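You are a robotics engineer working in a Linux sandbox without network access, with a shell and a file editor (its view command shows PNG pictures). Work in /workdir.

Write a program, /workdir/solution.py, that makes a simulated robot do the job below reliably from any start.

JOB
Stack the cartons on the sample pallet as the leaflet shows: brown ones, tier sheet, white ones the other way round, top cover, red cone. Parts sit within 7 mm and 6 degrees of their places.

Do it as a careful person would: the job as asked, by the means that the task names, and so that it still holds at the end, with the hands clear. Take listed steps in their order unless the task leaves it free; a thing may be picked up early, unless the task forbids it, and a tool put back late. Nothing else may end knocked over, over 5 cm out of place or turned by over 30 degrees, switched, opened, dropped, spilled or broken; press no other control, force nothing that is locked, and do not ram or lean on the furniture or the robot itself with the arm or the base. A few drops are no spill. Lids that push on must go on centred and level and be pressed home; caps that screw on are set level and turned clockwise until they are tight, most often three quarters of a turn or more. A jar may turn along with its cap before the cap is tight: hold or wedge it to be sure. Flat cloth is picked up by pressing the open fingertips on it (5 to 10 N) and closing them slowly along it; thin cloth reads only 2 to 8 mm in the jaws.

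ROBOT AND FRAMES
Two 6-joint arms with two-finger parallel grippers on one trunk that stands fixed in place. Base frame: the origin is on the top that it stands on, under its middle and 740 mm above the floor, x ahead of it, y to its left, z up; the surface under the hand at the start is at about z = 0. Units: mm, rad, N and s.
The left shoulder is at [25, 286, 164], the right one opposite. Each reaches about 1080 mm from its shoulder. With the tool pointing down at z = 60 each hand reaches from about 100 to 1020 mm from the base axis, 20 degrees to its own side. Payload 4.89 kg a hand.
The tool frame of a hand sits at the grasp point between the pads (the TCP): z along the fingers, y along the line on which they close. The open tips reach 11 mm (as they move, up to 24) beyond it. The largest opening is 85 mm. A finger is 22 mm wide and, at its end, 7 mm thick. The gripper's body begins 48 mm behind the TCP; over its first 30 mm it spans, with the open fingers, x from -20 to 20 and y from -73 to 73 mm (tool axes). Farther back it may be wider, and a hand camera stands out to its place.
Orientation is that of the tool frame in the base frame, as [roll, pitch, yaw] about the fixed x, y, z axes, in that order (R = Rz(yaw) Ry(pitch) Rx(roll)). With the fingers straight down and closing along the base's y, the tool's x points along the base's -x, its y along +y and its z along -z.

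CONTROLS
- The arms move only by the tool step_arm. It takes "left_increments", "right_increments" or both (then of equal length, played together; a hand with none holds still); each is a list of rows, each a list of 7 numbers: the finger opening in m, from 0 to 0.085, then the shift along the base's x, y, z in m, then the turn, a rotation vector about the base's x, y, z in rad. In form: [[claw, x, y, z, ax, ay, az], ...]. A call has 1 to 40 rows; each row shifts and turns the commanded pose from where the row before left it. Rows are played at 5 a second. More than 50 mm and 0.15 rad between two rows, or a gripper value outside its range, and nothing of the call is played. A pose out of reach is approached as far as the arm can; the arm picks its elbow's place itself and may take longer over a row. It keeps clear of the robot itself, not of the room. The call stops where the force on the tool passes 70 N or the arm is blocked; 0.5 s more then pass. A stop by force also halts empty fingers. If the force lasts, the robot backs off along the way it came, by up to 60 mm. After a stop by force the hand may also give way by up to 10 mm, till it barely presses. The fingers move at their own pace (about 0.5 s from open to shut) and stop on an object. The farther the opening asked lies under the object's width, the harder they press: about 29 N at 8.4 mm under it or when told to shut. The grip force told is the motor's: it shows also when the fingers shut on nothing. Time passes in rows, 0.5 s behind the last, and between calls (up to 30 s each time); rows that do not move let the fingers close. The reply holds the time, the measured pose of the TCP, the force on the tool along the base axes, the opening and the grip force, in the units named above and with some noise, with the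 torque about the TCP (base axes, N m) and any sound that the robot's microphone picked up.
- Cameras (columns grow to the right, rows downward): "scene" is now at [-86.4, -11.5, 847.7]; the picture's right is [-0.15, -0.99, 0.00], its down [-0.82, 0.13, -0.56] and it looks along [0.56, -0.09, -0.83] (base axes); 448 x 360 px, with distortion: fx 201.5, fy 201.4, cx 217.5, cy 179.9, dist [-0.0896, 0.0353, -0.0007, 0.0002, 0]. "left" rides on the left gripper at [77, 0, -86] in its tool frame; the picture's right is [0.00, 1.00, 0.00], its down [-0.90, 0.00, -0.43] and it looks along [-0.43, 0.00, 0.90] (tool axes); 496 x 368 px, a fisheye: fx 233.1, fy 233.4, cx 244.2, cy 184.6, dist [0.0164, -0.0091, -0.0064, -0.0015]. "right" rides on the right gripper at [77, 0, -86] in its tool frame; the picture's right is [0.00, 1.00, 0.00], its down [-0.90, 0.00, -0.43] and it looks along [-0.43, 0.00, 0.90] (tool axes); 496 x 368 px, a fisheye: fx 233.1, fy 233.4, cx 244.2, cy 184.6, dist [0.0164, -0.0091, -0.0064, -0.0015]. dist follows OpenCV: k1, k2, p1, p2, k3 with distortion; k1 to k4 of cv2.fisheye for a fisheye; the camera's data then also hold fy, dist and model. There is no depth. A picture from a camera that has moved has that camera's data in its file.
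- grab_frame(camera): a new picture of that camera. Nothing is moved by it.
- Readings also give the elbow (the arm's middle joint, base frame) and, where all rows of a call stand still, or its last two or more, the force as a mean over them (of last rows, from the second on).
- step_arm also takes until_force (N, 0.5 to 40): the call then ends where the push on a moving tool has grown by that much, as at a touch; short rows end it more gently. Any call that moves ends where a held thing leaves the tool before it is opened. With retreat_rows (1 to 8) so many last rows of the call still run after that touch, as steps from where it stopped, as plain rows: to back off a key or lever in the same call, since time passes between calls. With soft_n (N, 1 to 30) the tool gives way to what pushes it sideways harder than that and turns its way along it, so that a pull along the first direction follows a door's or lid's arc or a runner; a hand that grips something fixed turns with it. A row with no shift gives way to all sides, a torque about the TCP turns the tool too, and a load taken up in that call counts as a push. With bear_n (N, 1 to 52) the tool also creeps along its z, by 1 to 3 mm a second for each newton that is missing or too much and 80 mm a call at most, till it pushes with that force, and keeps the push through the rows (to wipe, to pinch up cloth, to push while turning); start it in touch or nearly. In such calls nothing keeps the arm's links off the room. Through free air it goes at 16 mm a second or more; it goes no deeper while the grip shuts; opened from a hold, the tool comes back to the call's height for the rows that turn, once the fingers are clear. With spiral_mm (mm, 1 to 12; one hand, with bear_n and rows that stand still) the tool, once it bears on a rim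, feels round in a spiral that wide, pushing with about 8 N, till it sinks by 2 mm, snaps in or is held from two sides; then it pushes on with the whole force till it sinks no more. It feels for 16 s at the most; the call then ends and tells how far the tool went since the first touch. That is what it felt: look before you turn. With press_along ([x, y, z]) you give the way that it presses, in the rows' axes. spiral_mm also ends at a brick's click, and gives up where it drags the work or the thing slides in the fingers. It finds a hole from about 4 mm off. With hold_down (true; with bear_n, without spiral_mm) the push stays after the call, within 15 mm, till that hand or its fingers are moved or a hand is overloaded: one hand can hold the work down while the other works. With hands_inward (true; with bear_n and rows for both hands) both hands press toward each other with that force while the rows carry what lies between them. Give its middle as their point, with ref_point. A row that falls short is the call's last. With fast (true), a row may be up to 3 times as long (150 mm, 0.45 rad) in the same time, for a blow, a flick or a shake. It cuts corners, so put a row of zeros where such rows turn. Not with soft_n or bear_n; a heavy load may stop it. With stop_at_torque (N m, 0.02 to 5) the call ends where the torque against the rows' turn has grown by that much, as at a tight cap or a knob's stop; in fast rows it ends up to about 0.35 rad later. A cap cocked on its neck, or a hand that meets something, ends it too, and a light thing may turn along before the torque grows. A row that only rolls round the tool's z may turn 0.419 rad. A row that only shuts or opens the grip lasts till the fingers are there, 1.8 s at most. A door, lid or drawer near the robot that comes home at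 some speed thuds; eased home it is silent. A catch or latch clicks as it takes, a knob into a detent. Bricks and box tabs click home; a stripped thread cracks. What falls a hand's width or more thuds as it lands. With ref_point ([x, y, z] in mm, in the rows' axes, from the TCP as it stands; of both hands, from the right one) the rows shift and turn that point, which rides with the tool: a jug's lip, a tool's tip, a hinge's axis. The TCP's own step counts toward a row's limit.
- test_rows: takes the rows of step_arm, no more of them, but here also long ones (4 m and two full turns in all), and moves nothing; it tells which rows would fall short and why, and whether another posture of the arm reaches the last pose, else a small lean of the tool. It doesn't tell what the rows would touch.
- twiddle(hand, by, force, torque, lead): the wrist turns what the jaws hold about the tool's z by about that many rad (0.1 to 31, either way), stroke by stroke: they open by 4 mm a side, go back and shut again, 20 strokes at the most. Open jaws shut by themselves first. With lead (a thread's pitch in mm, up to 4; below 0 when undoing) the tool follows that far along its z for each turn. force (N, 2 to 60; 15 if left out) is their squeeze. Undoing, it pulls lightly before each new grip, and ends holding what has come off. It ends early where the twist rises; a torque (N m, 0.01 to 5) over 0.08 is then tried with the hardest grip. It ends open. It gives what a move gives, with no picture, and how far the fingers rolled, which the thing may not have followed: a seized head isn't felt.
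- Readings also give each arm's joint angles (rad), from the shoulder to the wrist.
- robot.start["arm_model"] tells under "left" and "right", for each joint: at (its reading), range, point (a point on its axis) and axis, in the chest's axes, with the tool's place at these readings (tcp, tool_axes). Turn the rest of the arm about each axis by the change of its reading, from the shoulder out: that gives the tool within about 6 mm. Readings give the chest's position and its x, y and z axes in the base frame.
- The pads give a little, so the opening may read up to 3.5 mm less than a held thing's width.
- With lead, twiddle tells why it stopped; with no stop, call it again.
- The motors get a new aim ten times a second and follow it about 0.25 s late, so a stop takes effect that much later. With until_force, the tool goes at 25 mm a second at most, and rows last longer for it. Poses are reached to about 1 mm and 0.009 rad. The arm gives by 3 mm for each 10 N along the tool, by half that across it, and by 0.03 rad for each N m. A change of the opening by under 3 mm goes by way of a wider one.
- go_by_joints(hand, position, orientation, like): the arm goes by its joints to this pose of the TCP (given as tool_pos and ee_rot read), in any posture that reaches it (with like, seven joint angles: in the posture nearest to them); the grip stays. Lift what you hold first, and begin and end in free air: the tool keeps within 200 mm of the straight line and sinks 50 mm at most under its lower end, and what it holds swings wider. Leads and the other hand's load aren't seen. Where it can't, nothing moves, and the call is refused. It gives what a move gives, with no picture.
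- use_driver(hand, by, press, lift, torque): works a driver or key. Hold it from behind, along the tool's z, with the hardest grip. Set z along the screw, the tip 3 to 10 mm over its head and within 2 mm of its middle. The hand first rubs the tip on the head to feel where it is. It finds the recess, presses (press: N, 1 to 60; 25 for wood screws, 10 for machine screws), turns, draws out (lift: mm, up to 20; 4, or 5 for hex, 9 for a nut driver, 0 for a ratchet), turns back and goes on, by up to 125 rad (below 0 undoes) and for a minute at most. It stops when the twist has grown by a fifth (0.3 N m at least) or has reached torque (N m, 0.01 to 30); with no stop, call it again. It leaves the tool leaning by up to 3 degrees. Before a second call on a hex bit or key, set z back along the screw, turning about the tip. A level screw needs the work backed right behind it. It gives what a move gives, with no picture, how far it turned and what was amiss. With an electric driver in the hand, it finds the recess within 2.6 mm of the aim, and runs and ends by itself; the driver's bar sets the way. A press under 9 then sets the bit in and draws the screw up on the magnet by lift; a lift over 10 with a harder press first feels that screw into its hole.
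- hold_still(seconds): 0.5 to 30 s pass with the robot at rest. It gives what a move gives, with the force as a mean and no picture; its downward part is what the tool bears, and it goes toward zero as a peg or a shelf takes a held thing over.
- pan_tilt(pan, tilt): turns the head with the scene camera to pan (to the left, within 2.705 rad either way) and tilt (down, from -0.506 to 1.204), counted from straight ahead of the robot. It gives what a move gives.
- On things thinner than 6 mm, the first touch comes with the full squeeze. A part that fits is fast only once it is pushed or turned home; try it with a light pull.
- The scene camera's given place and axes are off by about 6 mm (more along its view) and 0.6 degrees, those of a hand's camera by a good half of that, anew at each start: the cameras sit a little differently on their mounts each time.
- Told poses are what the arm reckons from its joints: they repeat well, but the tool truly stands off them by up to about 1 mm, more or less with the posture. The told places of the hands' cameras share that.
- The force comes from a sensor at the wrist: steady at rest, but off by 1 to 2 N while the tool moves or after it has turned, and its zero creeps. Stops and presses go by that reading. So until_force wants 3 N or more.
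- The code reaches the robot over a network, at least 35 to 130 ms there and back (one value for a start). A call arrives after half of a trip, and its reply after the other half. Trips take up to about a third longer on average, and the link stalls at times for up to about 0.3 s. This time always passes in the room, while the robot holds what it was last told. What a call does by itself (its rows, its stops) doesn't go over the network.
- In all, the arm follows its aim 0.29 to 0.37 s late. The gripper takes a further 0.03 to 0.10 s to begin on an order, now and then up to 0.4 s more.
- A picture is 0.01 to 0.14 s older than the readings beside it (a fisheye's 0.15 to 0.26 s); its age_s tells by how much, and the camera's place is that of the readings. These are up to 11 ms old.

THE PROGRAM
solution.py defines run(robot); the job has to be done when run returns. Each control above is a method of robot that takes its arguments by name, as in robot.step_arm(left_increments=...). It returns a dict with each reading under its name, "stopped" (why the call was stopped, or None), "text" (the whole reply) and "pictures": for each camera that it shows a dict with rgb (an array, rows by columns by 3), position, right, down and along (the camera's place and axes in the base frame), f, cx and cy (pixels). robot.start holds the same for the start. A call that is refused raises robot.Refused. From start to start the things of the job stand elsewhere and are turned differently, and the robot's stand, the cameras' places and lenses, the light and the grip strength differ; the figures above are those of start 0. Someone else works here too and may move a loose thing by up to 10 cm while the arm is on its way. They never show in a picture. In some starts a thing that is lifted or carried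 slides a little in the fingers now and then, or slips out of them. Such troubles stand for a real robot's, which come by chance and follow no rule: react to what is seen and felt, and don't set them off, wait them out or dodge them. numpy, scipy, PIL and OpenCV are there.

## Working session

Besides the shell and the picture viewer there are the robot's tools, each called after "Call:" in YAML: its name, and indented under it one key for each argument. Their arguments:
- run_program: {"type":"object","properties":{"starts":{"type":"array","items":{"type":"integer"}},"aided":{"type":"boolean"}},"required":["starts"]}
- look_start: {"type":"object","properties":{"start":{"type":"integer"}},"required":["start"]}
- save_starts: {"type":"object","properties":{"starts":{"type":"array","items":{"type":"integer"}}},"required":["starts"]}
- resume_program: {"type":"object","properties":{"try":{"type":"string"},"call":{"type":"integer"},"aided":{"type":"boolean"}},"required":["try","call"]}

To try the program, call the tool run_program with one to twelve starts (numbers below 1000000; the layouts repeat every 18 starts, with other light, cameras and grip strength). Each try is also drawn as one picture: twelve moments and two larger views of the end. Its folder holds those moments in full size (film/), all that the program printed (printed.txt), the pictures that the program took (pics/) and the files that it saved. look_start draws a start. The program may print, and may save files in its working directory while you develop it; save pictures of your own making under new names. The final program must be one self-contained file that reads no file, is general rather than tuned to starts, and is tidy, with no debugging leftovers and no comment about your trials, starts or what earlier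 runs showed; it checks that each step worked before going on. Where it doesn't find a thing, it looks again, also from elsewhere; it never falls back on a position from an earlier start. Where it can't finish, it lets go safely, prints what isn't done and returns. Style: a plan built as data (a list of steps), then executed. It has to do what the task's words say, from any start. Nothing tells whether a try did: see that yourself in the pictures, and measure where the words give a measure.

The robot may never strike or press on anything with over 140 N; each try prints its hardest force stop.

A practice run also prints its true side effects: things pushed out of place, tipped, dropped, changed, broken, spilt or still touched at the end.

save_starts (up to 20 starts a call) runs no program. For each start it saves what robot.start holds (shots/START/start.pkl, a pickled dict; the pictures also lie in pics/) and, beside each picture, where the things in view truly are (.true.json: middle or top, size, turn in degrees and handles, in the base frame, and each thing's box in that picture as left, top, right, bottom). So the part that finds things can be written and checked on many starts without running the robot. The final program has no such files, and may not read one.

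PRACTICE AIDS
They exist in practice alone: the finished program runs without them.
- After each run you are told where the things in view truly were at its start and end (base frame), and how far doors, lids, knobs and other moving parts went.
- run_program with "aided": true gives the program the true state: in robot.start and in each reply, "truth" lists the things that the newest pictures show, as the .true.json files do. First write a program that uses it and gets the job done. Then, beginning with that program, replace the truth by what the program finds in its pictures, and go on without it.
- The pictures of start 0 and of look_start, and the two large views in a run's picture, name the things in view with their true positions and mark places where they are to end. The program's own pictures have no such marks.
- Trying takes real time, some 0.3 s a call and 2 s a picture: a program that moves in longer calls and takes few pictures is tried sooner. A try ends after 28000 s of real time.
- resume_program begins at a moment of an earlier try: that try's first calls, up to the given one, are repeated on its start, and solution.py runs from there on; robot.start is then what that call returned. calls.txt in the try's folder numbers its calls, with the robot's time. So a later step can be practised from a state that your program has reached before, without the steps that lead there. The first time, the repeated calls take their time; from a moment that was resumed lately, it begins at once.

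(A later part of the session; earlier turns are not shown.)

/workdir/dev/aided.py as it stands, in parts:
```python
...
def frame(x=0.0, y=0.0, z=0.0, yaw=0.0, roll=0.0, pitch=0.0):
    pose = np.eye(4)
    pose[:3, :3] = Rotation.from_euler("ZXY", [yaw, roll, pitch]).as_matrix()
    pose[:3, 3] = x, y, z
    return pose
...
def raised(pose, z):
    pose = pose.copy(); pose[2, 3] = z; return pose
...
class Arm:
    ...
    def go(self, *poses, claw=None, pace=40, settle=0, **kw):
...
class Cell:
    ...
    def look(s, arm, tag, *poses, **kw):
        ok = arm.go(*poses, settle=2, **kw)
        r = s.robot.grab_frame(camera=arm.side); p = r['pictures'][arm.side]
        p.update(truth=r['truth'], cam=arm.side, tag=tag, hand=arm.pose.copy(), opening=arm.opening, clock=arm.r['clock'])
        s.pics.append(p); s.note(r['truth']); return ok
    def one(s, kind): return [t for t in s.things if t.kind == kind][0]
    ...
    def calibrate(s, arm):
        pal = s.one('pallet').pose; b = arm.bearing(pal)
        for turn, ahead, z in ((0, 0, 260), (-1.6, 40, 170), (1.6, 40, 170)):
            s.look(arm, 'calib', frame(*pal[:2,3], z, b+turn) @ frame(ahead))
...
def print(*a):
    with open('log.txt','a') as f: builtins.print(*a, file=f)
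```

View /workdir/dev/t.png

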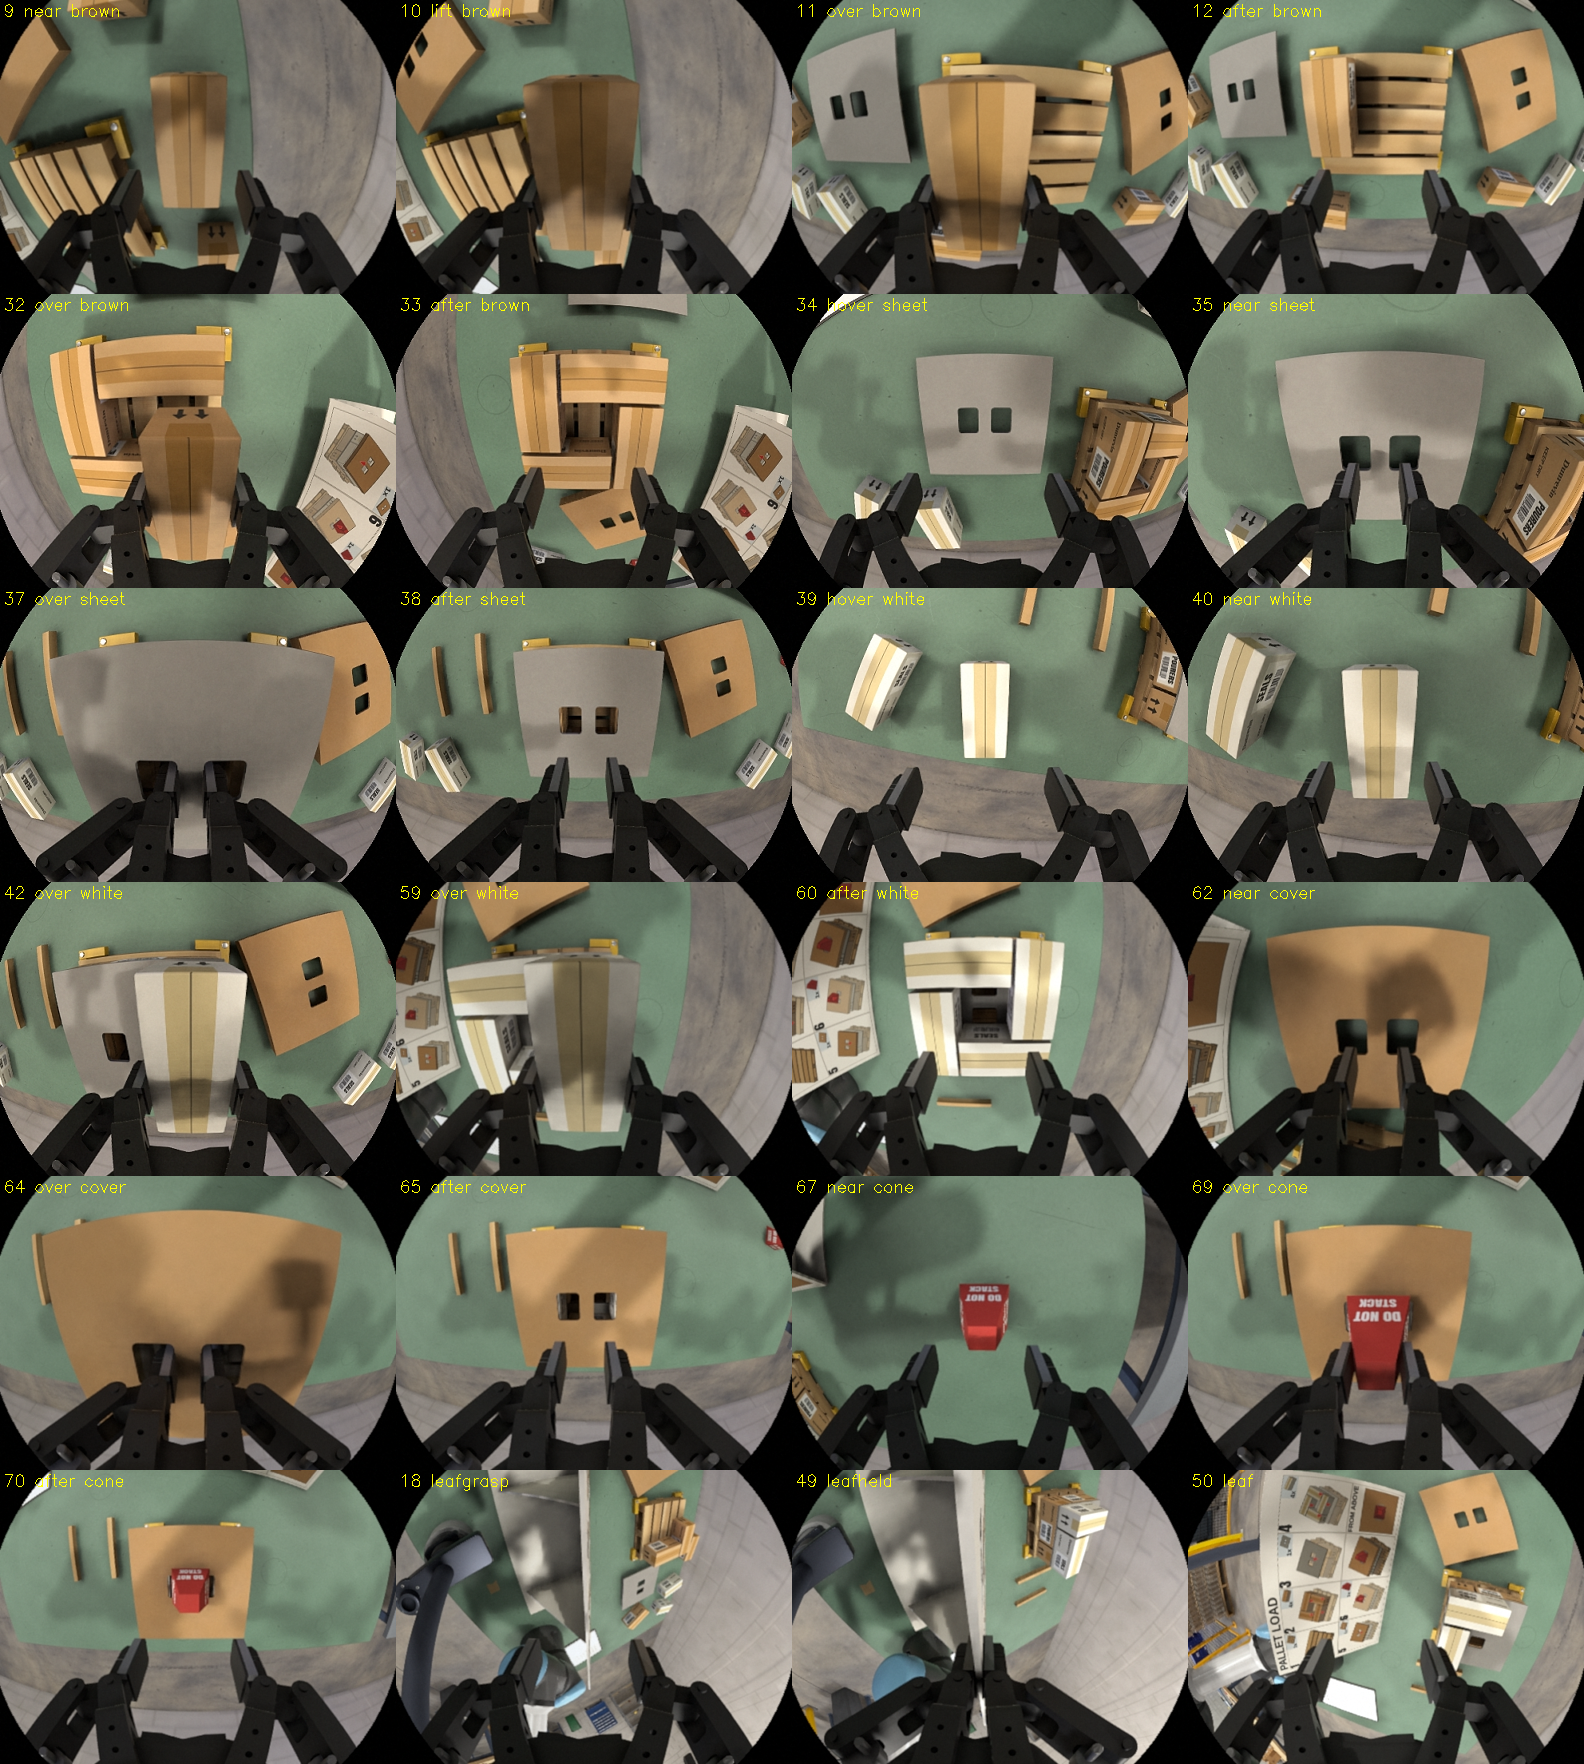

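```bash
cd /workdir && python - <<'E'
import pickle,numpy as np
for s in range(0,36,2):
    d=pickle.load(open(f'shots/{s}/start.pkl','rb')); print(s,d['left_tool_pos'],np.round(d['left_ee_rot'],2),d['right_tool_pos'],np.round(d['right_ee_rot'],2),d['chest position'])
E
grep -h -B3 -A2 -E "MOVED|LOST" runs/010_start*/log.txt | cut -c1-220 | head -70
cp dev/aided.py solution.py && cat >> solution.py <<'E'

def run(robot):
    s = Cell(robot); s.holding = False
    try:
        for h, arm in s.arms.items():
            p = dict(robot.start['pictures'][h]); p.update(truth=robot.start['truth'], cam=h, tag='start', hand=arm.pose.copy(), opening=85); s.pics.append(p)
        s.look(s.right, 'rest', raised(s.right.pose, 400), s.rest['right'])
        s.look(s.left, 'survey', frame(510, 320, 360))
        s.look(s.left, 'survey', frame(510, 50, 360))
        s.look(s.left, 'survey', frame(510, -200, 360))
        L = s.one('leaflet').pose
        s.look(s.left, 'leaf', frame(L[0,3]+200, max(L[1,3],-250), 330, 0, 0, 0.35))
        s.look(s.left, 'leaf2', frame(L[0,3]+130, max(L[1,3],-250)+40, 300, -0.3, 0, 0.2))
        s.left.go(frame(500,-150,330))
        s.calibrate(s.left)
    finally:
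        pickle.dump(s.pics, open('pics.pkl', 'wb'))
E
```

```text
0 [538.6, 156.6, 356.7] [-3.14  0.   -3.14] [612.3, -422.4, 339.4] [3.14 0.   3.14] [-0.1, 0.0, 164.1]
2 [531.4, 178.2, 286.0] [ 3.14  0.   -3.14] [532.7, -344.3, 271.3] [-3.14  0.   -3.14] [-0.1, -0.1, 163.9]
4 [538.1, 158.1, 294.4] [-3.14  0.    3.14] [585.9, -347.4, 286.1] [-3.14  0.    3.14] [-0.1, 0.1, 163.9]
6 [598.4, 244.8, 332.3] [-3.14  0.   -3.14] [570.9, -294.0, 305.7] [ 3.14  0.   -3.14] [-0.1, -0.0, 163.9]
8 [548.7, 118.8, 313.3] [3.14 0.   3.14] [562.4, -383.5, 289.3] [-3.14  0.   -3.14] [0.0, -0.0, 164.0]
10 [542.9, 142.5, 333.7] [-3.14  0.   -3.14] [489.8, -359.0, 259.4] [ 3.14  0.   -3.14] [-0.1, -0.1, 164.0]
12 [578.9, 180.2, 323.8] [3.14 0.   3.14] [316.2, -225.7, 348.3] [ 3.14  0.   -3.14] [0.1, -0.0, 164.0]
14 [553.2, 93.2, 326.8] [ 3.14  0.   -3.14] [491.9, -269.5, 350.2] [3.14 0.   3.14] [-0.1, -0.1, 164.2]
16 [537.5, 159.4, 268.2] [-3.14  0.   -3.14] [394.3, -264.7, 320.4] [ 3.14  0.   -3.14] [-0.2, -0.0, 164.0]
18 [606.8, 137.4, 281.4] [-3.14 -0.    3.14] [601.8, -398.0, 355.3] [-3.14 -0.    3.14] [-0.1, -0.1, 164.1]
20 [534.2, 172.0, 289.3] [ 3.14  0.   -3.14] [629.0, -371.5, 264.4] [-3.14  0.    3.14] [-0.0, 0.1, 164.1]
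22 [535.3, 168.2, 326.3] [-3.14  0.   -3.14] [625.8, -332.9, 265.6] [-3.14  0.   -3.14] [-0.0, 0.0, 164.0]
24 [573.7, 288.2, 265.3] [-3.14  0.    3.14] [636.0, -350.6, 311.6] [ 3.14  0.   -3.14] [-0.1, -0.0, 163.9]
26 [545.3, 132.1, 278.5] [-3.14  0.   -3.14] [467.6, -310.4, 308.8] [ 3.14  0.   -3.14] [-0.1, 0.2, 164.0]
28 [545.4, 131.4, 292.5] [-3.14  0.   -3.14] [541.8, -422.7, 313.3] [-3.14  0.    3.14] [-0.1, 0.1, 164.1]
30 [600.1, 218.0, 264.7] [-3.14  0.    3.14] [409.7, -239.9, 328.0] [ 3.14 -0.   -3.14] [-0.0, -0.1, 164.0]
32 [602.5, 172.6, 278.4] [-3.14 -0.   -3.14] [372.8, -294.0, 274.7] [ 3.14  0.   -3.14] [0.1, -0.1, 163.9]
34 [549.1, 114.2, 315.0] [-3.14 -0.    3.14] [497.5, -260.4, 304.4] [-3.14  0.    3.14] [-0.1, 0.0, 164.1]
  placed err [-1.   3.   0.5] 0.0
3.6 STEP brown [ 681.   -215.     -1.97] right clear 43.0
  leaflet grip 2.8
  MOVED leaflet [ 2.52e+02 -3.18e+02  7.00e-02] -> {'name': 'leaflet', 'centre': [201.0, 30.0, 177.0], 'size': [420.0, 193.0, 265.0], 'yaw': 90.0, 'tilt': 0, 'foot_top_z': [43.0, 312.0]}
  grip 48.6 28.5 dF -2.0 held [ 12.5   0.4 -19.2]
  over: op 48.6 held [ 10.9   1.  -19.1] tilt 0
--
182.6 STEP white [ 648.   -663.     -2.29] right clear 31.0
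    194.3 right at [ 656.2 -653.5  130.2] goal [ 655.9 -653.9  131. ] op 0.0 ['stopped in row 6 (right hand): the held thing left the tool; the commanded pose is now the measured one']
  grip 0.0 23.1 dF -1.1 held [-1.160e+01  1.000e-01 -1.023e+02]
  LOST 
right joints allow a turn about the tool's z of: [4.363, -1.571]
chest position: [-0.1, 0.0, 164.1]
--
    213.8 right at [ 463.7 -213.7  147.7] goal [ 463.6 -214.   142. ] op 48.6 ['stopped in row 2 (right hand): the force on the tool changed by as much as was asked; the commanded pose now l']
  placed err [0.  1.  0.5] 0.0
83.2 STEP white [ 6.24e+02  1.47e+02 -2.00e-02] left clear 214.0
  MOVED leaflet [201.  30.  -0.] -> {'name': 'leaflet', 'centre': [253.0, -312.0, 173.0], 'size': [420.0, 193.0, 265.0], 'yaw': 95.0, 'tilt': 3, 'foot_top_z': [28.0, 317.0]}
  leaflet grip 2.8 [{'name': 'leaflet', 'centre': [253.0, -312.0, 173.0], 'size': [420.0, 193.0, 265.0], 'yaw': 95.0, 'tilt': 3, 'foot_top_z': [28.0, 317.0]}]
    229.6 left at [ 199.3 -282.   260.7] goal [ 199.3 -281.6  255.1] op 3.1 ['stopped in row 2 (left hand): the force on the tool changed by as much as was asked; the commanded pose now li']
  MOVED leaflet [ 2.53e+02 -3.12e+02  9.00e-02] -> {'name': 'leaflet', 'centre': [255.0, -317.0, 133.0], 'size': [420.0, 193.0, 265.0], 'yaw': 95.0, 'tilt': 0, 'foot_top_z': [0.0, 265.0]}
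  grip 48.6 27.9 dF -0.5 held [ 12.7   0.5 -18.6]
  over: op 48.6 held [ 12.1  -0.3 -18.8] tilt 0
--
  placed err [0.  0.  0.5] 0.0
2.9 STEP brown [ 657.   -205.     -1.76] right clear 42.0
  leaflet grip 2.7
  MOVED leaflet [ 1.81e+02 -9.60e+01  1.00e-01] -> {'name': 'leaflet', 'centre': [200.0, 30.0, 177.0], 'size': [420.0, 193.0, 265.0], 'yaw': 90.0, 'tilt': 1, 'foot_top_z': [43.0, 311.0]}
  grip 49.2 28.8 dF -1.7 held [-12.1  -0.1 -19.7]
  over: op 49.2 held [-12.4  -0.9 -18.6] tilt 0
--
    174.9 right at [ 519.5 -200.   101.6] goal [ 519.7 -199.9   99. ] op 15.6 ['stopped in row 1 (right hand): the force on the tool changed by as much as was asked; the commanded pose now l']
  placed err [-1.  0.  0.] 0.0
178.3 STEP white [ 608.   -474.      1.47] right clear 31.0
  MOVED white [ 608.   -474.      1.47] -> {'name': 'seal carton', 'centre': [668.0, -478.0, 28.0], 'size': [110.0, 50.0, 55.0], 'yaw': 78.0, 'tilt': 0, 'foot_top_z': [0.0, 55.0]}
  grip 48.3 27.7 dF -1.4 held [-12.1   0.4 -19.4]
  over: op 48.3 held [-10.9  -0.  -18.6] tilt 1
--
    229.8 right at [ 462.2 -213.2  141.4] goal [ 462.2 -213.6  138.4] op 48.3 ['stopped in row 2 (right hand): the force on the tool changed by as much as was asked; the commanded pose now l']
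  placed err [0.  1.  0.5] 0.0
66.3 STEP white [556.   180.     3.12] left clear 48.0
  MOVED leaflet [200.  30.  -0.] -> {'name': 'leaflet', 'centre': [182.0, -95.0, 175.0], 'size': [420.0, 193.0, 265.0], 'yaw': 96.0, 'tilt': 1, 'foot_top_z': [39.0, 311.0]}
  leaflet grip 2.7 [{'name': 'leaflet', 'centre': [182.0, -95.0, 175.0], 'size': [420.0, 193.0, 265.0], 'yaw': 96.0, 'tilt': 1, 'foot_top_z': [39.0, 311.0]}]
    243.9 left at [127.5 -61.3 259.4] goal [127.1 -61.4 255.1] op 2.7 ['stopped in row 2 (left hand): the force on the tool changed by as much as was asked; the commanded pose now li']
  MOVED leaflet [ 1.82e+02 -9.50e+01  1.00e-01] -> {'name': 'leaflet', 'centre': [183.0, -95.0, 133.0], 'size': [420.0, 193.0, 265.0], 'yaw': 96.0, 'tilt': 0, 'foot_top_z': [0.0, 265.0]}
  grip 48.9 28.5 dF -1.5 held [ 12.1   0.2 -18.6]
  over: op 48.9 held [ 12.4   0.3 -18.9] tilt 1
--
325.5 STEP cone [389.   184.     1.54] left clear 91.0
    337.6 left at [389.1 183.2 151. ] goal [389. 184. 152.] op 0.0 ['stopped in row 6 (left hand): the held thing left the tool; the commanded pose is now the measured one']
  grip 0.0 22.7 dF -2.4 held [ -24.6    1.5 -116.1]
  LOST .9]
left joints allow a turn about the tool's z of: [3.316, -2.793]
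chest position: [0.2, 0.1, 163.9]
--
  placed err [0.  0.  0.5] 0.0
3.0 STEP brown [ 691.   -267.     -1.69] right clear 43.0
  leaflet grip 2.7
  MOVED leaflet [ 1.93e+02 -8.20e+01 -1.00e-01] -> {'name': 'leaflet', 'centre': [199.0, 29.0, 178.0], 'size': [420.0, 193.0, 265.0], 'yaw': 90.0, 'tilt': 1, 'foot_top_z': [44.0, 312.0]}
  grip 48.9 29.7 dF -2.8 held [ 11.7  -0.  -19. ]
  over: op 48.9 held [ 11.9   0.1 -18.8] tilt 1
--
    225.9 right at [ 462.8 -164.   142.2] goal [ 462.8 -164.3  138.7] op 48.9 ['stopped in row 2 (right hand): the force on the tool changed by as much as was asked; the commanded pose now l']
  placed err [0.  0.  0.5] 0.0
91.5 STEP white [649.   268.     2.74] left clear 76.0
  MOVED leaflet [199.  30.  -0.] -> {'name': 'leaflet', 'centre': [193.0, -82.0, 178.0], 'size': [420.0, 193.0, 265.0], 'yaw': 84.0, 'tilt': 1, 'foot_top_z': [44.0, 313.0]}
  leaflet grip 3.2 [{'name': 'leaflet', 'centre': [193.0, -82.0, 178.0], 'size': [420.0, 193.0, 265.0], 'yaw': 84.0, 'tilt': 1, 'foot_top_z': [44.0, 313.0]}]
  MOVED leaflet [ 1.93e+02 -8.20e+01 -1.00e-01] -> {'name': 'leaflet', 'centre': [193.0, -81.0, 133.0], 'size': [420.0, 193.0, 265.0], 'yaw': 84.0, 'tilt': 0, 'foot_top_z': [0.0, 265.0]}
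  grip 48.9 29.8 dF -1.7 held [ 11.3  -0.1 -19.1]
  over: op 48.9 held [ 12.1  -0.1 -22.2] tilt 2
```

Call:
run_program:
  starts: [36,37,38,39,40,41,42,43,44,45,46,47]
  aided: true

```text
start 36: the program ran to its end; ended at 28 s after 19 calls; force stops 0; side effects: none; picture: runs/012_start36/film.png
truly, at the start (base frame, mm): pourer carton middle [681.0, -215.0, 28.0], turned -113.0 degrees; pourer carton middle [643.0, -36.0, 28.0], turned 169.0 degrees; pourer carton middle [632.0, -372.0, 28.0], turned -149.0 degrees; pourer carton middle [657.0, 75.0, 28.0], turned -177.0 degrees; seal carton middle [624.0, 147.0, 28.0], turned -1.0 degrees; seal carton middle [645.0, -499.0, 28.0], turned 44.0 degrees; seal carton middle [597.0, 301.0, 28.0], turned -150.0 degrees; seal carton middle [648.0, -663.0, 28.0], turned -131.0 degrees; small tier sheet middle [465.0, -435.0, 20.0], turned 90.0 degrees; top cover middle [392.0, 40.0, 12.0], turned 171.0 degrees; warning cone middle [350.0, 225.0, 35.0], turned -56.0 degrees; sample pallet middle [520.0, -200.0, 18.0], turned 90.0 degrees; leaflet middle [252.0, -318.0, 133.0], turned 94.0 degrees
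truly, at the end (base frame, mm): pourer carton middle [681.0, -215.0, 28.0], turned -113.0 degrees; pourer carton middle [643.0, -36.0, 28.0], turned 169.0 degrees; pourer carton middle [632.0, -372.0, 28.0], turned -149.0 degrees; pourer carton middle [657.0, 75.0, 28.0], turned -177.0 degrees; seal carton middle [624.0, 147.0, 28.0], turned -1.0 degrees; seal carton middle [645.0, -499.0, 28.0], turned 44.0 degrees; seal carton middle [597.0, 301.0, 28.0], turned -150.0 degrees; seal carton middle [648.0, -663.0, 28.0], turned -131.0 degrees; small tier sheet middle [465.0, -435.0, 20.0], turned 90.0 degrees; top cover middle [392.0, 40.0, 12.0], turned 171.0 degrees; warning cone middle [350.0, 225.0, 35.0], turned -56.0 degrees; sample pallet middle [520.0, -200.0, 18.0], turned 90.0 degrees; leaflet middle [252.0, -318.0, 133.0], turned 94.0 degrees

start 37: the program ran to its end; ended at 28 s after 19 calls; force stops 0; side effects: none; picture: runs/012_start37/film.png
truly, at the start (base frame, mm): pourer carton middle [667.0, -325.0, 28.0], turned 0.0 degrees; pourer carton middle [663.0, 9.0, 28.0], turned -175.0 degrees; pourer carton middle [636.0, -404.0, 28.0], turned -176.0 degrees; pourer carton middle [665.0, 96.0, 28.0], turned -172.0 degrees; seal carton middle [651.0, 184.0, 28.0], turned 177.0 degrees; seal carton middle [673.0, -137.0, 28.0], turned 95.0 degrees; seal carton middle [630.0, 358.0, 28.0], turned 124.0 degrees; seal carton middle [593.0, -565.0, 28.0], turned 170.0 degrees; small tier sheet middle [465.0, -385.0, 20.0], turned 90.0 degrees; top cover middle [385.0, 85.0, 12.0], turned 87.0 degrees; warning cone middle [475.0, 241.0, 35.0], turned -122.0 degrees; sample pallet middle [520.0, -150.0, 18.0], turned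 90.0 degrees; leaflet middle [228.0, -238.0, 133.0], turned 88.0 degrees
truly, at the end (base frame, mm): pourer carton middle [667.0, -325.0, 28.0], turned 0.0 degrees; pourer carton middle [663.0, 9.0, 28.0], turned -175.0 degrees; pourer carton middle [636.0, -404.0, 28.0], turned -176.0 degrees; pourer carton middle [665.0, 96.0, 28.0], turned -172.0 degrees; seal carton middle [651.0, 184.0, 28.0], turned 177.0 degrees; seal carton middle [673.0, -137.0, 28.0], turned 95.0 degrees; seal carton middle [630.0, 358.0, 28.0], turned 124.0 degrees; seal carton middle [593.0, -565.0, 28.0], turned 170.0 degrees; small tier sheet middle [465.0, -385.0, 20.0], turned 90.0 degrees; top cover middle [385.0, 85.0, 12.0], turned 87.0 degrees; warning cone middle [475.0, 241.0, 35.0], turned -122.0 degrees; sample pallet middle [520.0, -150.0, 18.0], turned 90.0 degrees; leaflet middle [228.0, -238.0, 133.0], turned 88.0 degrees

start 38: the program ran to its end; ended at 29 s after 19 calls; force stops 0; side effects: none; picture: runs/012_start38/film.png
truly, at the start (base frame, mm): pourer carton middle [660.0, -304.0, 28.0], turned -5.0 degrees; pourer carton middle [682.0, -15.0, 28.0], turned 79.0 degrees; pourer carton middle [647.0, -414.0, 28.0], turned 105.0 degrees; pourer carton middle [640.0, 91.0, 28.0], turned -174.0 degrees; seal carton middle [632.0, 190.0, 28.0], turned -177.0 degrees; seal carton middle [508.0, -577.0, 28.0], turned 137.0 degrees; seal carton middle [444.0, 342.0, 28.0], turned 25.0 degrees; seal carton middle [626.0, -610.0, 28.0], turned 80.0 degrees; small tier sheet middle [465.0, -385.0, 20.0], turned 90.0 degrees; top cover middle [465.0, 85.0, 12.0], turned 90.0 degrees; warning cone middle [452.0, 230.0, 35.0], turned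 13.0 degrees; sample pallet middle [520.0, -150.0, 18.0], turned 90.0 degrees; leaflet middle [222.0, -122.0, 133.0], turned 102.0 degrees
truly, at the end (base frame, mm): pourer carton middle [660.0, -304.0, 28.0], turned -5.0 degrees; pourer carton middle [682.0, -15.0, 28.0], turned 79.0 degrees; pourer carton middle [647.0, -414.0, 28.0], turned 105.0 degrees; pourer carton middle [640.0, 91.0, 28.0], turned -174.0 degrees; seal carton middle [632.0, 190.0, 28.0], turned -177.0 degrees; seal carton middle [508.0, -577.0, 28.0], turned 137.0 degrees; seal carton middle [444.0, 342.0, 28.0], turned 25.0 degrees; seal carton middle [626.0, -610.0, 28.0], turned 80.0 degrees; small tier sheet middle [465.0, -385.0, 20.0], turned 90.0 degrees; top cover middle [465.0, 85.0, 12.0], turned 90.0 degrees; warning cone middle [452.0, 230.0, 35.0], turned 13.0 degrees; sample pallet middle [520.0, -150.0, 18.0], turned 90.0 degrees; leaflet middle [222.0, -122.0, 133.0], turned 102.0 degrees

start 39: the program ran to its end; ended at 28 s after 19 calls; force stops 0; side effects: none; picture: runs/012_start39/film.png
truly, at the start (base frame, mm): pourer carton middle [685.0, -240.0, 28.0], turned -48.0 degrees; pourer carton middle [643.0, 29.0, 28.0], turned -13.0 degrees; pourer carton middle [637.0, -376.0, 28.0], turned 150.0 degrees; pourer carton middle [606.0, 127.0, 28.0], turned 8.0 degrees; seal carton middle [631.0, 344.0, 28.0], turned 175.0 degrees; seal carton middle [664.0, -500.0, 28.0], turned -168.0 degrees; seal carton middle [652.0, 241.0, 28.0], turned -175.0 degrees; seal carton middle [602.0, -647.0, 28.0], turned 28.0 degrees; small tier sheet middle [465.0, -385.0, 20.0], turned 90.0 degrees; top cover middle [357.0, 115.0, 12.0],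 turned 180.0 degrees; warning cone middle [423.0, 290.0, 35.0], turned -151.0 degrees; sample pallet middle [520.0, -150.0, 18.0], turned 90.0 degrees; leaflet middle [243.0, -233.0, 133.0], turned 89.0 degrees
truly, at the end (base frame, mm): pourer carton middle [685.0, -240.0, 28.0], turned -48.0 degrees; pourer carton middle [643.0, 29.0, 28.0], turned -13.0 degrees; pourer carton middle [637.0, -376.0, 28.0], turned 150.0 degrees; pourer carton middle [606.0, 127.0, 28.0], turned 8.0 degrees; seal carton middle [631.0, 344.0, 28.0], turned 175.0 degrees; seal carton middle [664.0, -500.0, 28.0], turned -168.0 degrees; seal carton middle [652.0, 241.0, 28.0], turned -175.0 degrees; seal carton middle [602.0, -647.0, 28.0], turned 28.0 degrees; small tier sheet middle [465.0, -385.0, 20.0], turned 90.0 degrees; top cover middle [357.0, 115.0, 12.0], turned 180.0 degrees; warning cone middle [423.0, 290.0, 35.0], turned -151.0 degrees; sample pallet middle [520.0, -150.0, 18.0], turned 90.0 degrees; leaflet middle [243.0, -233.0, 133.0], turned 89.0 degrees

start 40: the program ran to its end; ended at 28 s after 19 calls; force stops 0; side effects: none; picture: runs/012_start40/film.png
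truly, at the start (base frame, mm): pourer carton middle [687.0, -219.0, 28.0], turned 74.0 degrees; pourer carton middle [681.0, -49.0, 28.0], turned 116.0 degrees; pourer carton middle [666.0, -409.0, 28.0], turned -148.0 degrees; pourer carton middle [612.0, 105.0, 28.0], turned -126.0 degrees; seal carton middle [625.0, 300.0, 28.0], turned 160.0 degrees; seal carton middle [498.0, -620.0, 28.0], turned -2.0 degrees; seal carton middle [352.0, 295.0, 28.0], turned -84.0 degrees; seal carton middle [626.0, -545.0, 28.0], turned 63.0 degrees; small tier sheet middle [465.0, -385.0, 20.0], turned 90.0 degrees; top cover middle [426.0, 92.0, 12.0], turned 11.0 degrees; warning cone middle [484.0, 304.0, 35.0], turned 102.0 degrees; sample pallet middle [520.0, -150.0, 18.0], turned 90.0 degrees; leaflet middle [191.0, -36.0, 133.0], turned 95.0 degrees
truly, at the end (base frame, mm): pourer carton middle [687.0, -219.0, 28.0], turned 74.0 degrees; pourer carton middle [681.0, -49.0, 28.0], turned 116.0 degrees; pourer carton middle [666.0, -409.0, 28.0], turned -148.0 degrees; pourer carton middle [612.0, 105.0, 28.0], turned -126.0 degrees; seal carton middle [625.0, 300.0, 28.0], turned 160.0 degrees; seal carton middle [498.0, -620.0, 28.0], turned -2.0 degrees; seal carton middle [352.0, 295.0, 28.0], turned -84.0 degrees; seal carton middle [626.0, -545.0, 28.0], turned 63.0 degrees; small tier sheet middle [465.0, -385.0, 20.0], turned 90.0 degrees; top cover middle [426.0, 92.0, 12.0], turned 11.0 degrees; warning cone middle [484.0, 304.0, 35.0], turned 102.0 degrees; sample pallet middle [520.0, -150.0, 18.0], turned 90.0 degrees; leaflet middle [191.0, -36.0, 133.0], turned 95.0 degrees

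start 41: the program ran to its end; ended at 29 s after 19 calls; force stops 0; side effects: none; picture: runs/012_start41/film.png
truly, at the start (base frame, mm): pourer carton middle [676.0, -309.0, 28.0], turned -178.0 degrees; pourer carton middle [632.0, 17.0, 28.0], turned 24.0 degrees; pourer carton middle [669.0, -396.0, 28.0], turned -180.0 degrees; pourer carton middle [691.0, -166.0, 28.0], turned 78.0 degrees; seal carton middle [628.0, 130.0, 28.0], turned -176.0 degrees; seal carton middle [671.0, -486.0, 28.0], turned 168.0 degrees; seal carton middle [631.0, 257.0, 28.0], turned -151.0 degrees; seal carton middle [573.0, -595.0, 28.0], turned 1.0 degrees; small tier sheet middle [465.0, -385.0, 20.0], turned 90.0 degrees; top cover middle [438.0, 76.0, 12.0], turned 93.0 degrees; warning cone middle [501.0, 219.0, 35.0], turned 158.0 degrees; sample pallet middle [520.0, -150.0, 18.0], turned 90.0 degrees; leaflet middle [211.0, -92.0, 133.0], turned 87.0 degrees
truly, at the end (base frame, mm): pourer carton middle [676.0, -309.0, 28.0], turned -178.0 degrees; pourer carton middle [632.0, 17.0, 28.0], turned 24.0 degrees; pourer carton middle [669.0, -396.0, 28.0], turned -180.0 degrees; pourer carton middle [691.0, -166.0, 28.0], turned 78.0 degrees; seal carton middle [628.0, 130.0, 28.0], turned -176.0 degrees; seal carton middle [671.0, -486.0, 28.0], turned 168.0 degrees; seal carton middle [631.0, 257.0, 28.0], turned -151.0 degrees; seal carton middle [573.0, -595.0, 28.0], turned 1.0 degrees; small tier sheet middle [465.0, -385.0, 20.0], turned 90.0 degrees; top cover middle [438.0, 76.0, 12.0], turned 93.0 degrees; warning cone middle [501.0, 219.0, 35.0], turned 158.0 degrees; sample pallet middle [520.0, -150.0, 18.0], turned 90.0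 degrees; leaflet middle [211.0, -92.0, 133.0], turned 87.0 degrees

start 42: the program ran to its end; ended at 28 s after 19 calls; force stops 0; side effects: none; picture: runs/012_start42/film.png
truly, at the start (base frame, mm): pourer carton middle [696.0, -129.0, 28.0], turned 0.0 degrees; pourer carton middle [663.0, 23.0, 28.0], turned 179.0 degrees; pourer carton middle [668.0, -325.0, 28.0], turned -164.0 degrees; pourer carton middle [678.0, 100.0, 28.0], turned -6.0 degrees; seal carton middle [656.0, 199.0, 28.0], turned 17.0 degrees; seal carton middle [517.0, -582.0, 28.0], turned 16.0 degrees; seal carton middle [652.0, 343.0, 28.0], turned -74.0 degrees; seal carton middle [654.0, -547.0, 28.0], turned 162.0 degrees; small tier sheet middle [465.0, -385.0, 20.0], turned 90.0 degrees; top cover middle [436.0, 130.0, 12.0], turned 133.0 degrees; warning cone middle [534.0, 342.0, 35.0], turned 149.0 degrees; sample pallet middle [520.0, -150.0, 18.0], turned 90.0 degrees; leaflet middle [247.0, -252.0, 133.0], turned 86.0 degrees
truly, at the end (base frame, mm): pourer carton middle [696.0, -129.0, 28.0], turned 0.0 degrees; pourer carton middle [663.0, 23.0, 28.0], turned 179.0 degrees; pourer carton middle [668.0, -325.0, 28.0], turned -164.0 degrees; pourer carton middle [678.0, 100.0, 28.0], turned -6.0 degrees; seal carton middle [656.0, 199.0, 28.0], turned 17.0 degrees; seal carton middle [517.0, -582.0, 28.0], turned 16.0 degrees; seal carton middle [652.0, 343.0, 28.0], turned -74.0 degrees; seal carton middle [654.0, -547.0, 28.0], turned 162.0 degrees; small tier sheet middle [465.0, -385.0, 20.0], turned 90.0 degrees; top cover middle [436.0, 130.0, 12.0], turned 133.0 degrees; warning cone middle [534.0, 342.0, 35.0], turned 149.0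 degrees; sample pallet middle [520.0, -150.0, 18.0], turned 90.0 degrees; leaflet middle [247.0, -252.0, 133.0], turned 86.0 degrees

start 43: the program ran to its end; ended at 28 s after 19 calls; force stops 0; side effects: none; picture: runs/012_start43/film.png
truly, at the start (base frame, mm): pourer carton middle [459.0, -594.0, 28.0], turned -56.0 degrees; pourer carton middle [674.0, -54.0, 28.0], turned -71.0 degrees; pourer carton middle [659.0, -379.0, 28.0], turned -160.0 degrees; pourer carton middle [668.0, 66.0, 28.0], turned -176.0 degrees; seal carton middle [635.0, 184.0, 28.0], turned -168.0 degrees; seal carton middle [640.0, -500.0, 28.0], turned 176.0 degrees; seal carton middle [605.0, 344.0, 28.0], turned -110.0 degrees; seal carton middle [615.0, -658.0, 28.0], turned -64.0 degrees; small tier sheet middle [465.0, -385.0, 20.0], turned 90.0 degrees; top cover middle [433.0, 77.0, 12.0], turned 35.0 degrees; warning cone middle [359.0, 277.0, 35.0], turned 168.0 degrees; sample pallet middle [520.0, -150.0, 18.0], turned 90.0 degrees
truly, at the end (base frame, mm): pourer carton middle [459.0, -594.0, 28.0], turned -56.0 degrees; pourer carton middle [674.0, -54.0, 28.0], turned -71.0 degrees; pourer carton middle [659.0, -379.0, 28.0], turned -160.0 degrees; pourer carton middle [668.0, 66.0, 28.0], turned -176.0 degrees; seal carton middle [635.0, 184.0, 28.0], turned -168.0 degrees; seal carton middle [640.0, -500.0, 28.0], turned 176.0 degrees; seal carton middle [605.0, 344.0, 28.0], turned -110.0 degrees; seal carton middle [615.0, -658.0, 28.0], turned -64.0 degrees; small tier sheet middle [465.0, -385.0, 20.0], turned 90.0 degrees; top cover middle [433.0, 77.0, 12.0], turned 35.0 degrees; warning cone middle [359.0, 277.0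, 35.0], turned 168.0 degrees; sample pallet middle [520.0, -150.0, 18.0], turned 90.0 degrees; leaflet middle [175.0, -81.0, 133.0], turned 96.0 degrees

start 44: the program ran to its end; ended at 29 s after 19 calls; force stops 0; side effects: none; picture: runs/012_start44/film.png
truly, at the start (base frame, mm): pourer carton middle [674.0, -378.0, 28.0], turned -154.0 degrees; pourer carton middle [639.0, 26.0, 28.0], turned 4.0 degrees; pourer carton middle [381.0, -202.0, 28.0], turned 81.0 degrees; pourer carton middle [630.0, 105.0, 28.0], turned 176.0 degrees; seal carton middle [703.0, 218.0, 28.0], turned -65.0 degrees; seal carton middle [668.0, -475.0, 28.0], turned -177.0 degrees; seal carton middle [536.0, 302.0, 28.0], turned -121.0 degrees; seal carton middle [507.0, -546.0, 28.0], turned 6.0 degrees; small tier sheet middle [465.0, -385.0, 20.0], turned 90.0 degrees; top cover middle [442.0, 67.0, 12.0], turned 85.0 degrees; warning cone middle [399.0, 215.0, 35.0], turned -76.0 degrees; sample pallet middle [520.0, -150.0, 18.0], turned 90.0 degrees
truly, at the end (base frame, mm): pourer carton middle [674.0, -378.0, 28.0], turned -154.0 degrees; pourer carton middle [639.0, 26.0, 28.0], turned 4.0 degrees; pourer carton middle [381.0, -202.0, 28.0], turned 81.0 degrees; pourer carton middle [630.0, 105.0, 28.0], turned 176.0 degrees; seal carton middle [703.0, 218.0, 28.0], turned -65.0 degrees; seal carton middle [668.0, -475.0, 28.0], turned -177.0 degrees; seal carton middle [536.0, 302.0, 28.0], turned -121.0 degrees; seal carton middle [507.0, -546.0, 28.0], turned 6.0 degrees; small tier sheet middle [465.0, -385.0, 20.0], turned 90.0 degrees; top cover middle [442.0, 67.0, 12.0], turned 85.0 degrees; warning cone middle [399.0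, 215.0, 35.0], turned -76.0 degrees; sample pallet middle [520.0, -150.0, 18.0], turned 90.0 degrees; leaflet middle [205.0, -141.0, 133.0], turned 98.0 degrees

start 45: the program ran to its end; ended at 28 s after 19 calls; force stops 0; side effects: none; picture: runs/012_start45/film.png
truly, at the start (base frame, mm): pourer carton middle [637.0, -318.0, 28.0], turned 178.0 degrees; pourer carton middle [683.0, -157.0, 28.0], turned -86.0 degrees; pourer carton middle [642.0, -398.0, 28.0], turned 169.0 degrees; pourer carton middle [657.0, 23.0, 28.0], turned 55.0 degrees; seal carton middle [644.0, 148.0, 28.0], turned -5.0 degrees; seal carton middle [673.0, -490.0, 28.0], turned 172.0 degrees; seal carton middle [691.0, 307.0, 28.0], turned -62.0 degrees; seal carton middle [473.0, -527.0, 28.0], turned 3.0 degrees; small tier sheet middle [465.0, -385.0, 20.0], turned 90.0 degrees; top cover middle [349.0, 86.0, 12.0], turned -97.0 degrees; warning cone middle [520.0, 312.0, 35.0], turned -143.0 degrees; sample pallet middle [520.0, -150.0, 18.0], turned 90.0 degrees
truly, at the end (base frame, mm): pourer carton middle [637.0, -318.0, 28.0], turned 178.0 degrees; pourer carton middle [683.0, -157.0, 28.0], turned -86.0 degrees; pourer carton middle [642.0, -398.0, 28.0], turned 169.0 degrees; pourer carton middle [657.0, 23.0, 28.0], turned 55.0 degrees; seal carton middle [644.0, 148.0, 28.0], turned -5.0 degrees; seal carton middle [673.0, -490.0, 28.0], turned 172.0 degrees; seal carton middle [691.0, 307.0, 28.0], turned -62.0 degrees; seal carton middle [473.0, -527.0, 28.0], turned 3.0 degrees; small tier sheet middle [465.0, -385.0, 20.0], turned 90.0 degrees; top cover middle [349.0, 86.0, 12.0], turned -97.0 degrees; warning cone middle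 [520.0, 312.0, 35.0], turned -143.0 degrees; sample pallet middle [520.0, -150.0, 18.0], turned 90.0 degrees; leaflet middle [219.0, -248.0, 133.0], turned 91.0 degrees

start 46: the program ran to its end; ended at 29 s after 19 calls; force stops 0; side effects: none; picture: runs/012_start46/film.png
truly, at the start (base frame, mm): pourer carton middle [675.0, -290.0, 28.0], turned 83.0 degrees; pourer carton middle [683.0, -147.0, 28.0], turned 106.0 degrees; pourer carton middle [657.0, -482.0, 28.0], turned -177.0 degrees; pourer carton middle [639.0, 13.0, 28.0], turned 168.0 degrees; seal carton middle [659.0, 115.0, 28.0], turned -174.0 degrees; seal carton middle [641.0, -675.0, 28.0], turned -38.0 degrees; seal carton middle [675.0, 202.0, 28.0], turned 171.0 degrees; seal carton middle [511.0, -617.0, 28.0], turned 83.0 degrees; small tier sheet middle [465.0, -435.0, 20.0], turned 90.0 degrees; top cover middle [381.0, 227.0, 12.0], turned 4.0 degrees; warning cone middle [532.0, 157.0, 35.0], turned 133.0 degrees; sample pallet middle [520.0, -200.0, 18.0], turned 90.0 degrees; leaflet middle [256.0, -164.0, 133.0], turned 88.0 degrees
truly, at the end (base frame, mm): pourer carton middle [675.0, -290.0, 28.0], turned 83.0 degrees; pourer carton middle [683.0, -147.0, 28.0], turned 106.0 degrees; pourer carton middle [657.0, -482.0, 28.0], turned -177.0 degrees; pourer carton middle [639.0, 13.0, 28.0], turned 168.0 degrees; seal carton middle [659.0, 115.0, 28.0], turned -174.0 degrees; seal carton middle [641.0, -675.0, 28.0], turned -38.0 degrees; seal carton middle [675.0, 202.0, 28.0], turned 171.0 degrees; seal carton middle [511.0, -617.0, 28.0], turned 83.0 degrees; small tier sheet middle [465.0, -435.0, 20.0], turned 90.0 degrees; top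 cover middle [381.0, 227.0, 12.0], turned 4.0 degrees; warning cone middle [532.0, 157.0, 35.0], turned 133.0 degrees; sample pallet middle [520.0, -200.0, 18.0], turned 90.0 degrees; leaflet middle [256.0, -164.0, 133.0], turned 88.0 degrees

start 47: the program ran to its end; ended at 28 s after 19 calls; force stops 0; side effects: none; picture: runs/012_start47/film.png
truly, at the start (base frame, mm): pourer carton middle [554.0, -690.0, 28.0], turned 154.0 degrees; pourer carton middle [657.0, -205.0, 28.0], turned -101.0 degrees; pourer carton middle [434.0, -593.0, 28.0], turned 3.0 degrees; pourer carton middle [665.0, 8.0, 28.0], turned 116.0 degrees; seal carton middle [556.0, 180.0, 28.0], turned 179.0 degrees; seal carton middle [608.0, -474.0, 28.0], turned 84.0 degrees; seal carton middle [641.0, 353.0, 28.0], turned -175.0 degrees; seal carton middle [671.0, -711.0, 28.0], turned 104.0 degrees; small tier sheet middle [465.0, -435.0, 20.0], turned 90.0 degrees; top cover middle [438.0, 20.0, 12.0], turned 162.0 degrees; warning cone middle [389.0, 184.0, 35.0], turned 88.0 degrees; sample pallet middle [520.0, -200.0, 18.0], turned 90.0 degrees; leaflet middle [181.0, -96.0, 133.0], turned 96.0 degrees
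truly, at the end (base frame, mm): pourer carton middle [554.0, -690.0, 28.0], turned 154.0 degrees; pourer carton middle [657.0, -205.0, 28.0], turned -101.0 degrees; pourer carton middle [434.0, -593.0, 28.0], turned 3.0 degrees; pourer carton middle [665.0, 8.0, 28.0], turned 116.0 degrees; seal carton middle [556.0, 180.0, 28.0], turned 179.0 degrees; seal carton middle [608.0, -474.0, 28.0], turned 84.0 degrees; seal carton middle [641.0, 353.0, 28.0], turned -175.0 degrees; seal carton middle [671.0, -711.0, 28.0], turned 104.0 degrees; small tier sheet middle [465.0, -435.0, 20.0], turned 90.0 degrees; top cover middle [438.0, 20.0, 12.0], turned 162.0 degrees; warning cone middle [389.0, 184.0, 35.0], turned 88.0 degrees; sample pallet middle [520.0, -200.0, 18.0], turned 90.0 degrees; leaflet middle [181.0, -96.0, 133.0], turned 96.0 degrees
```

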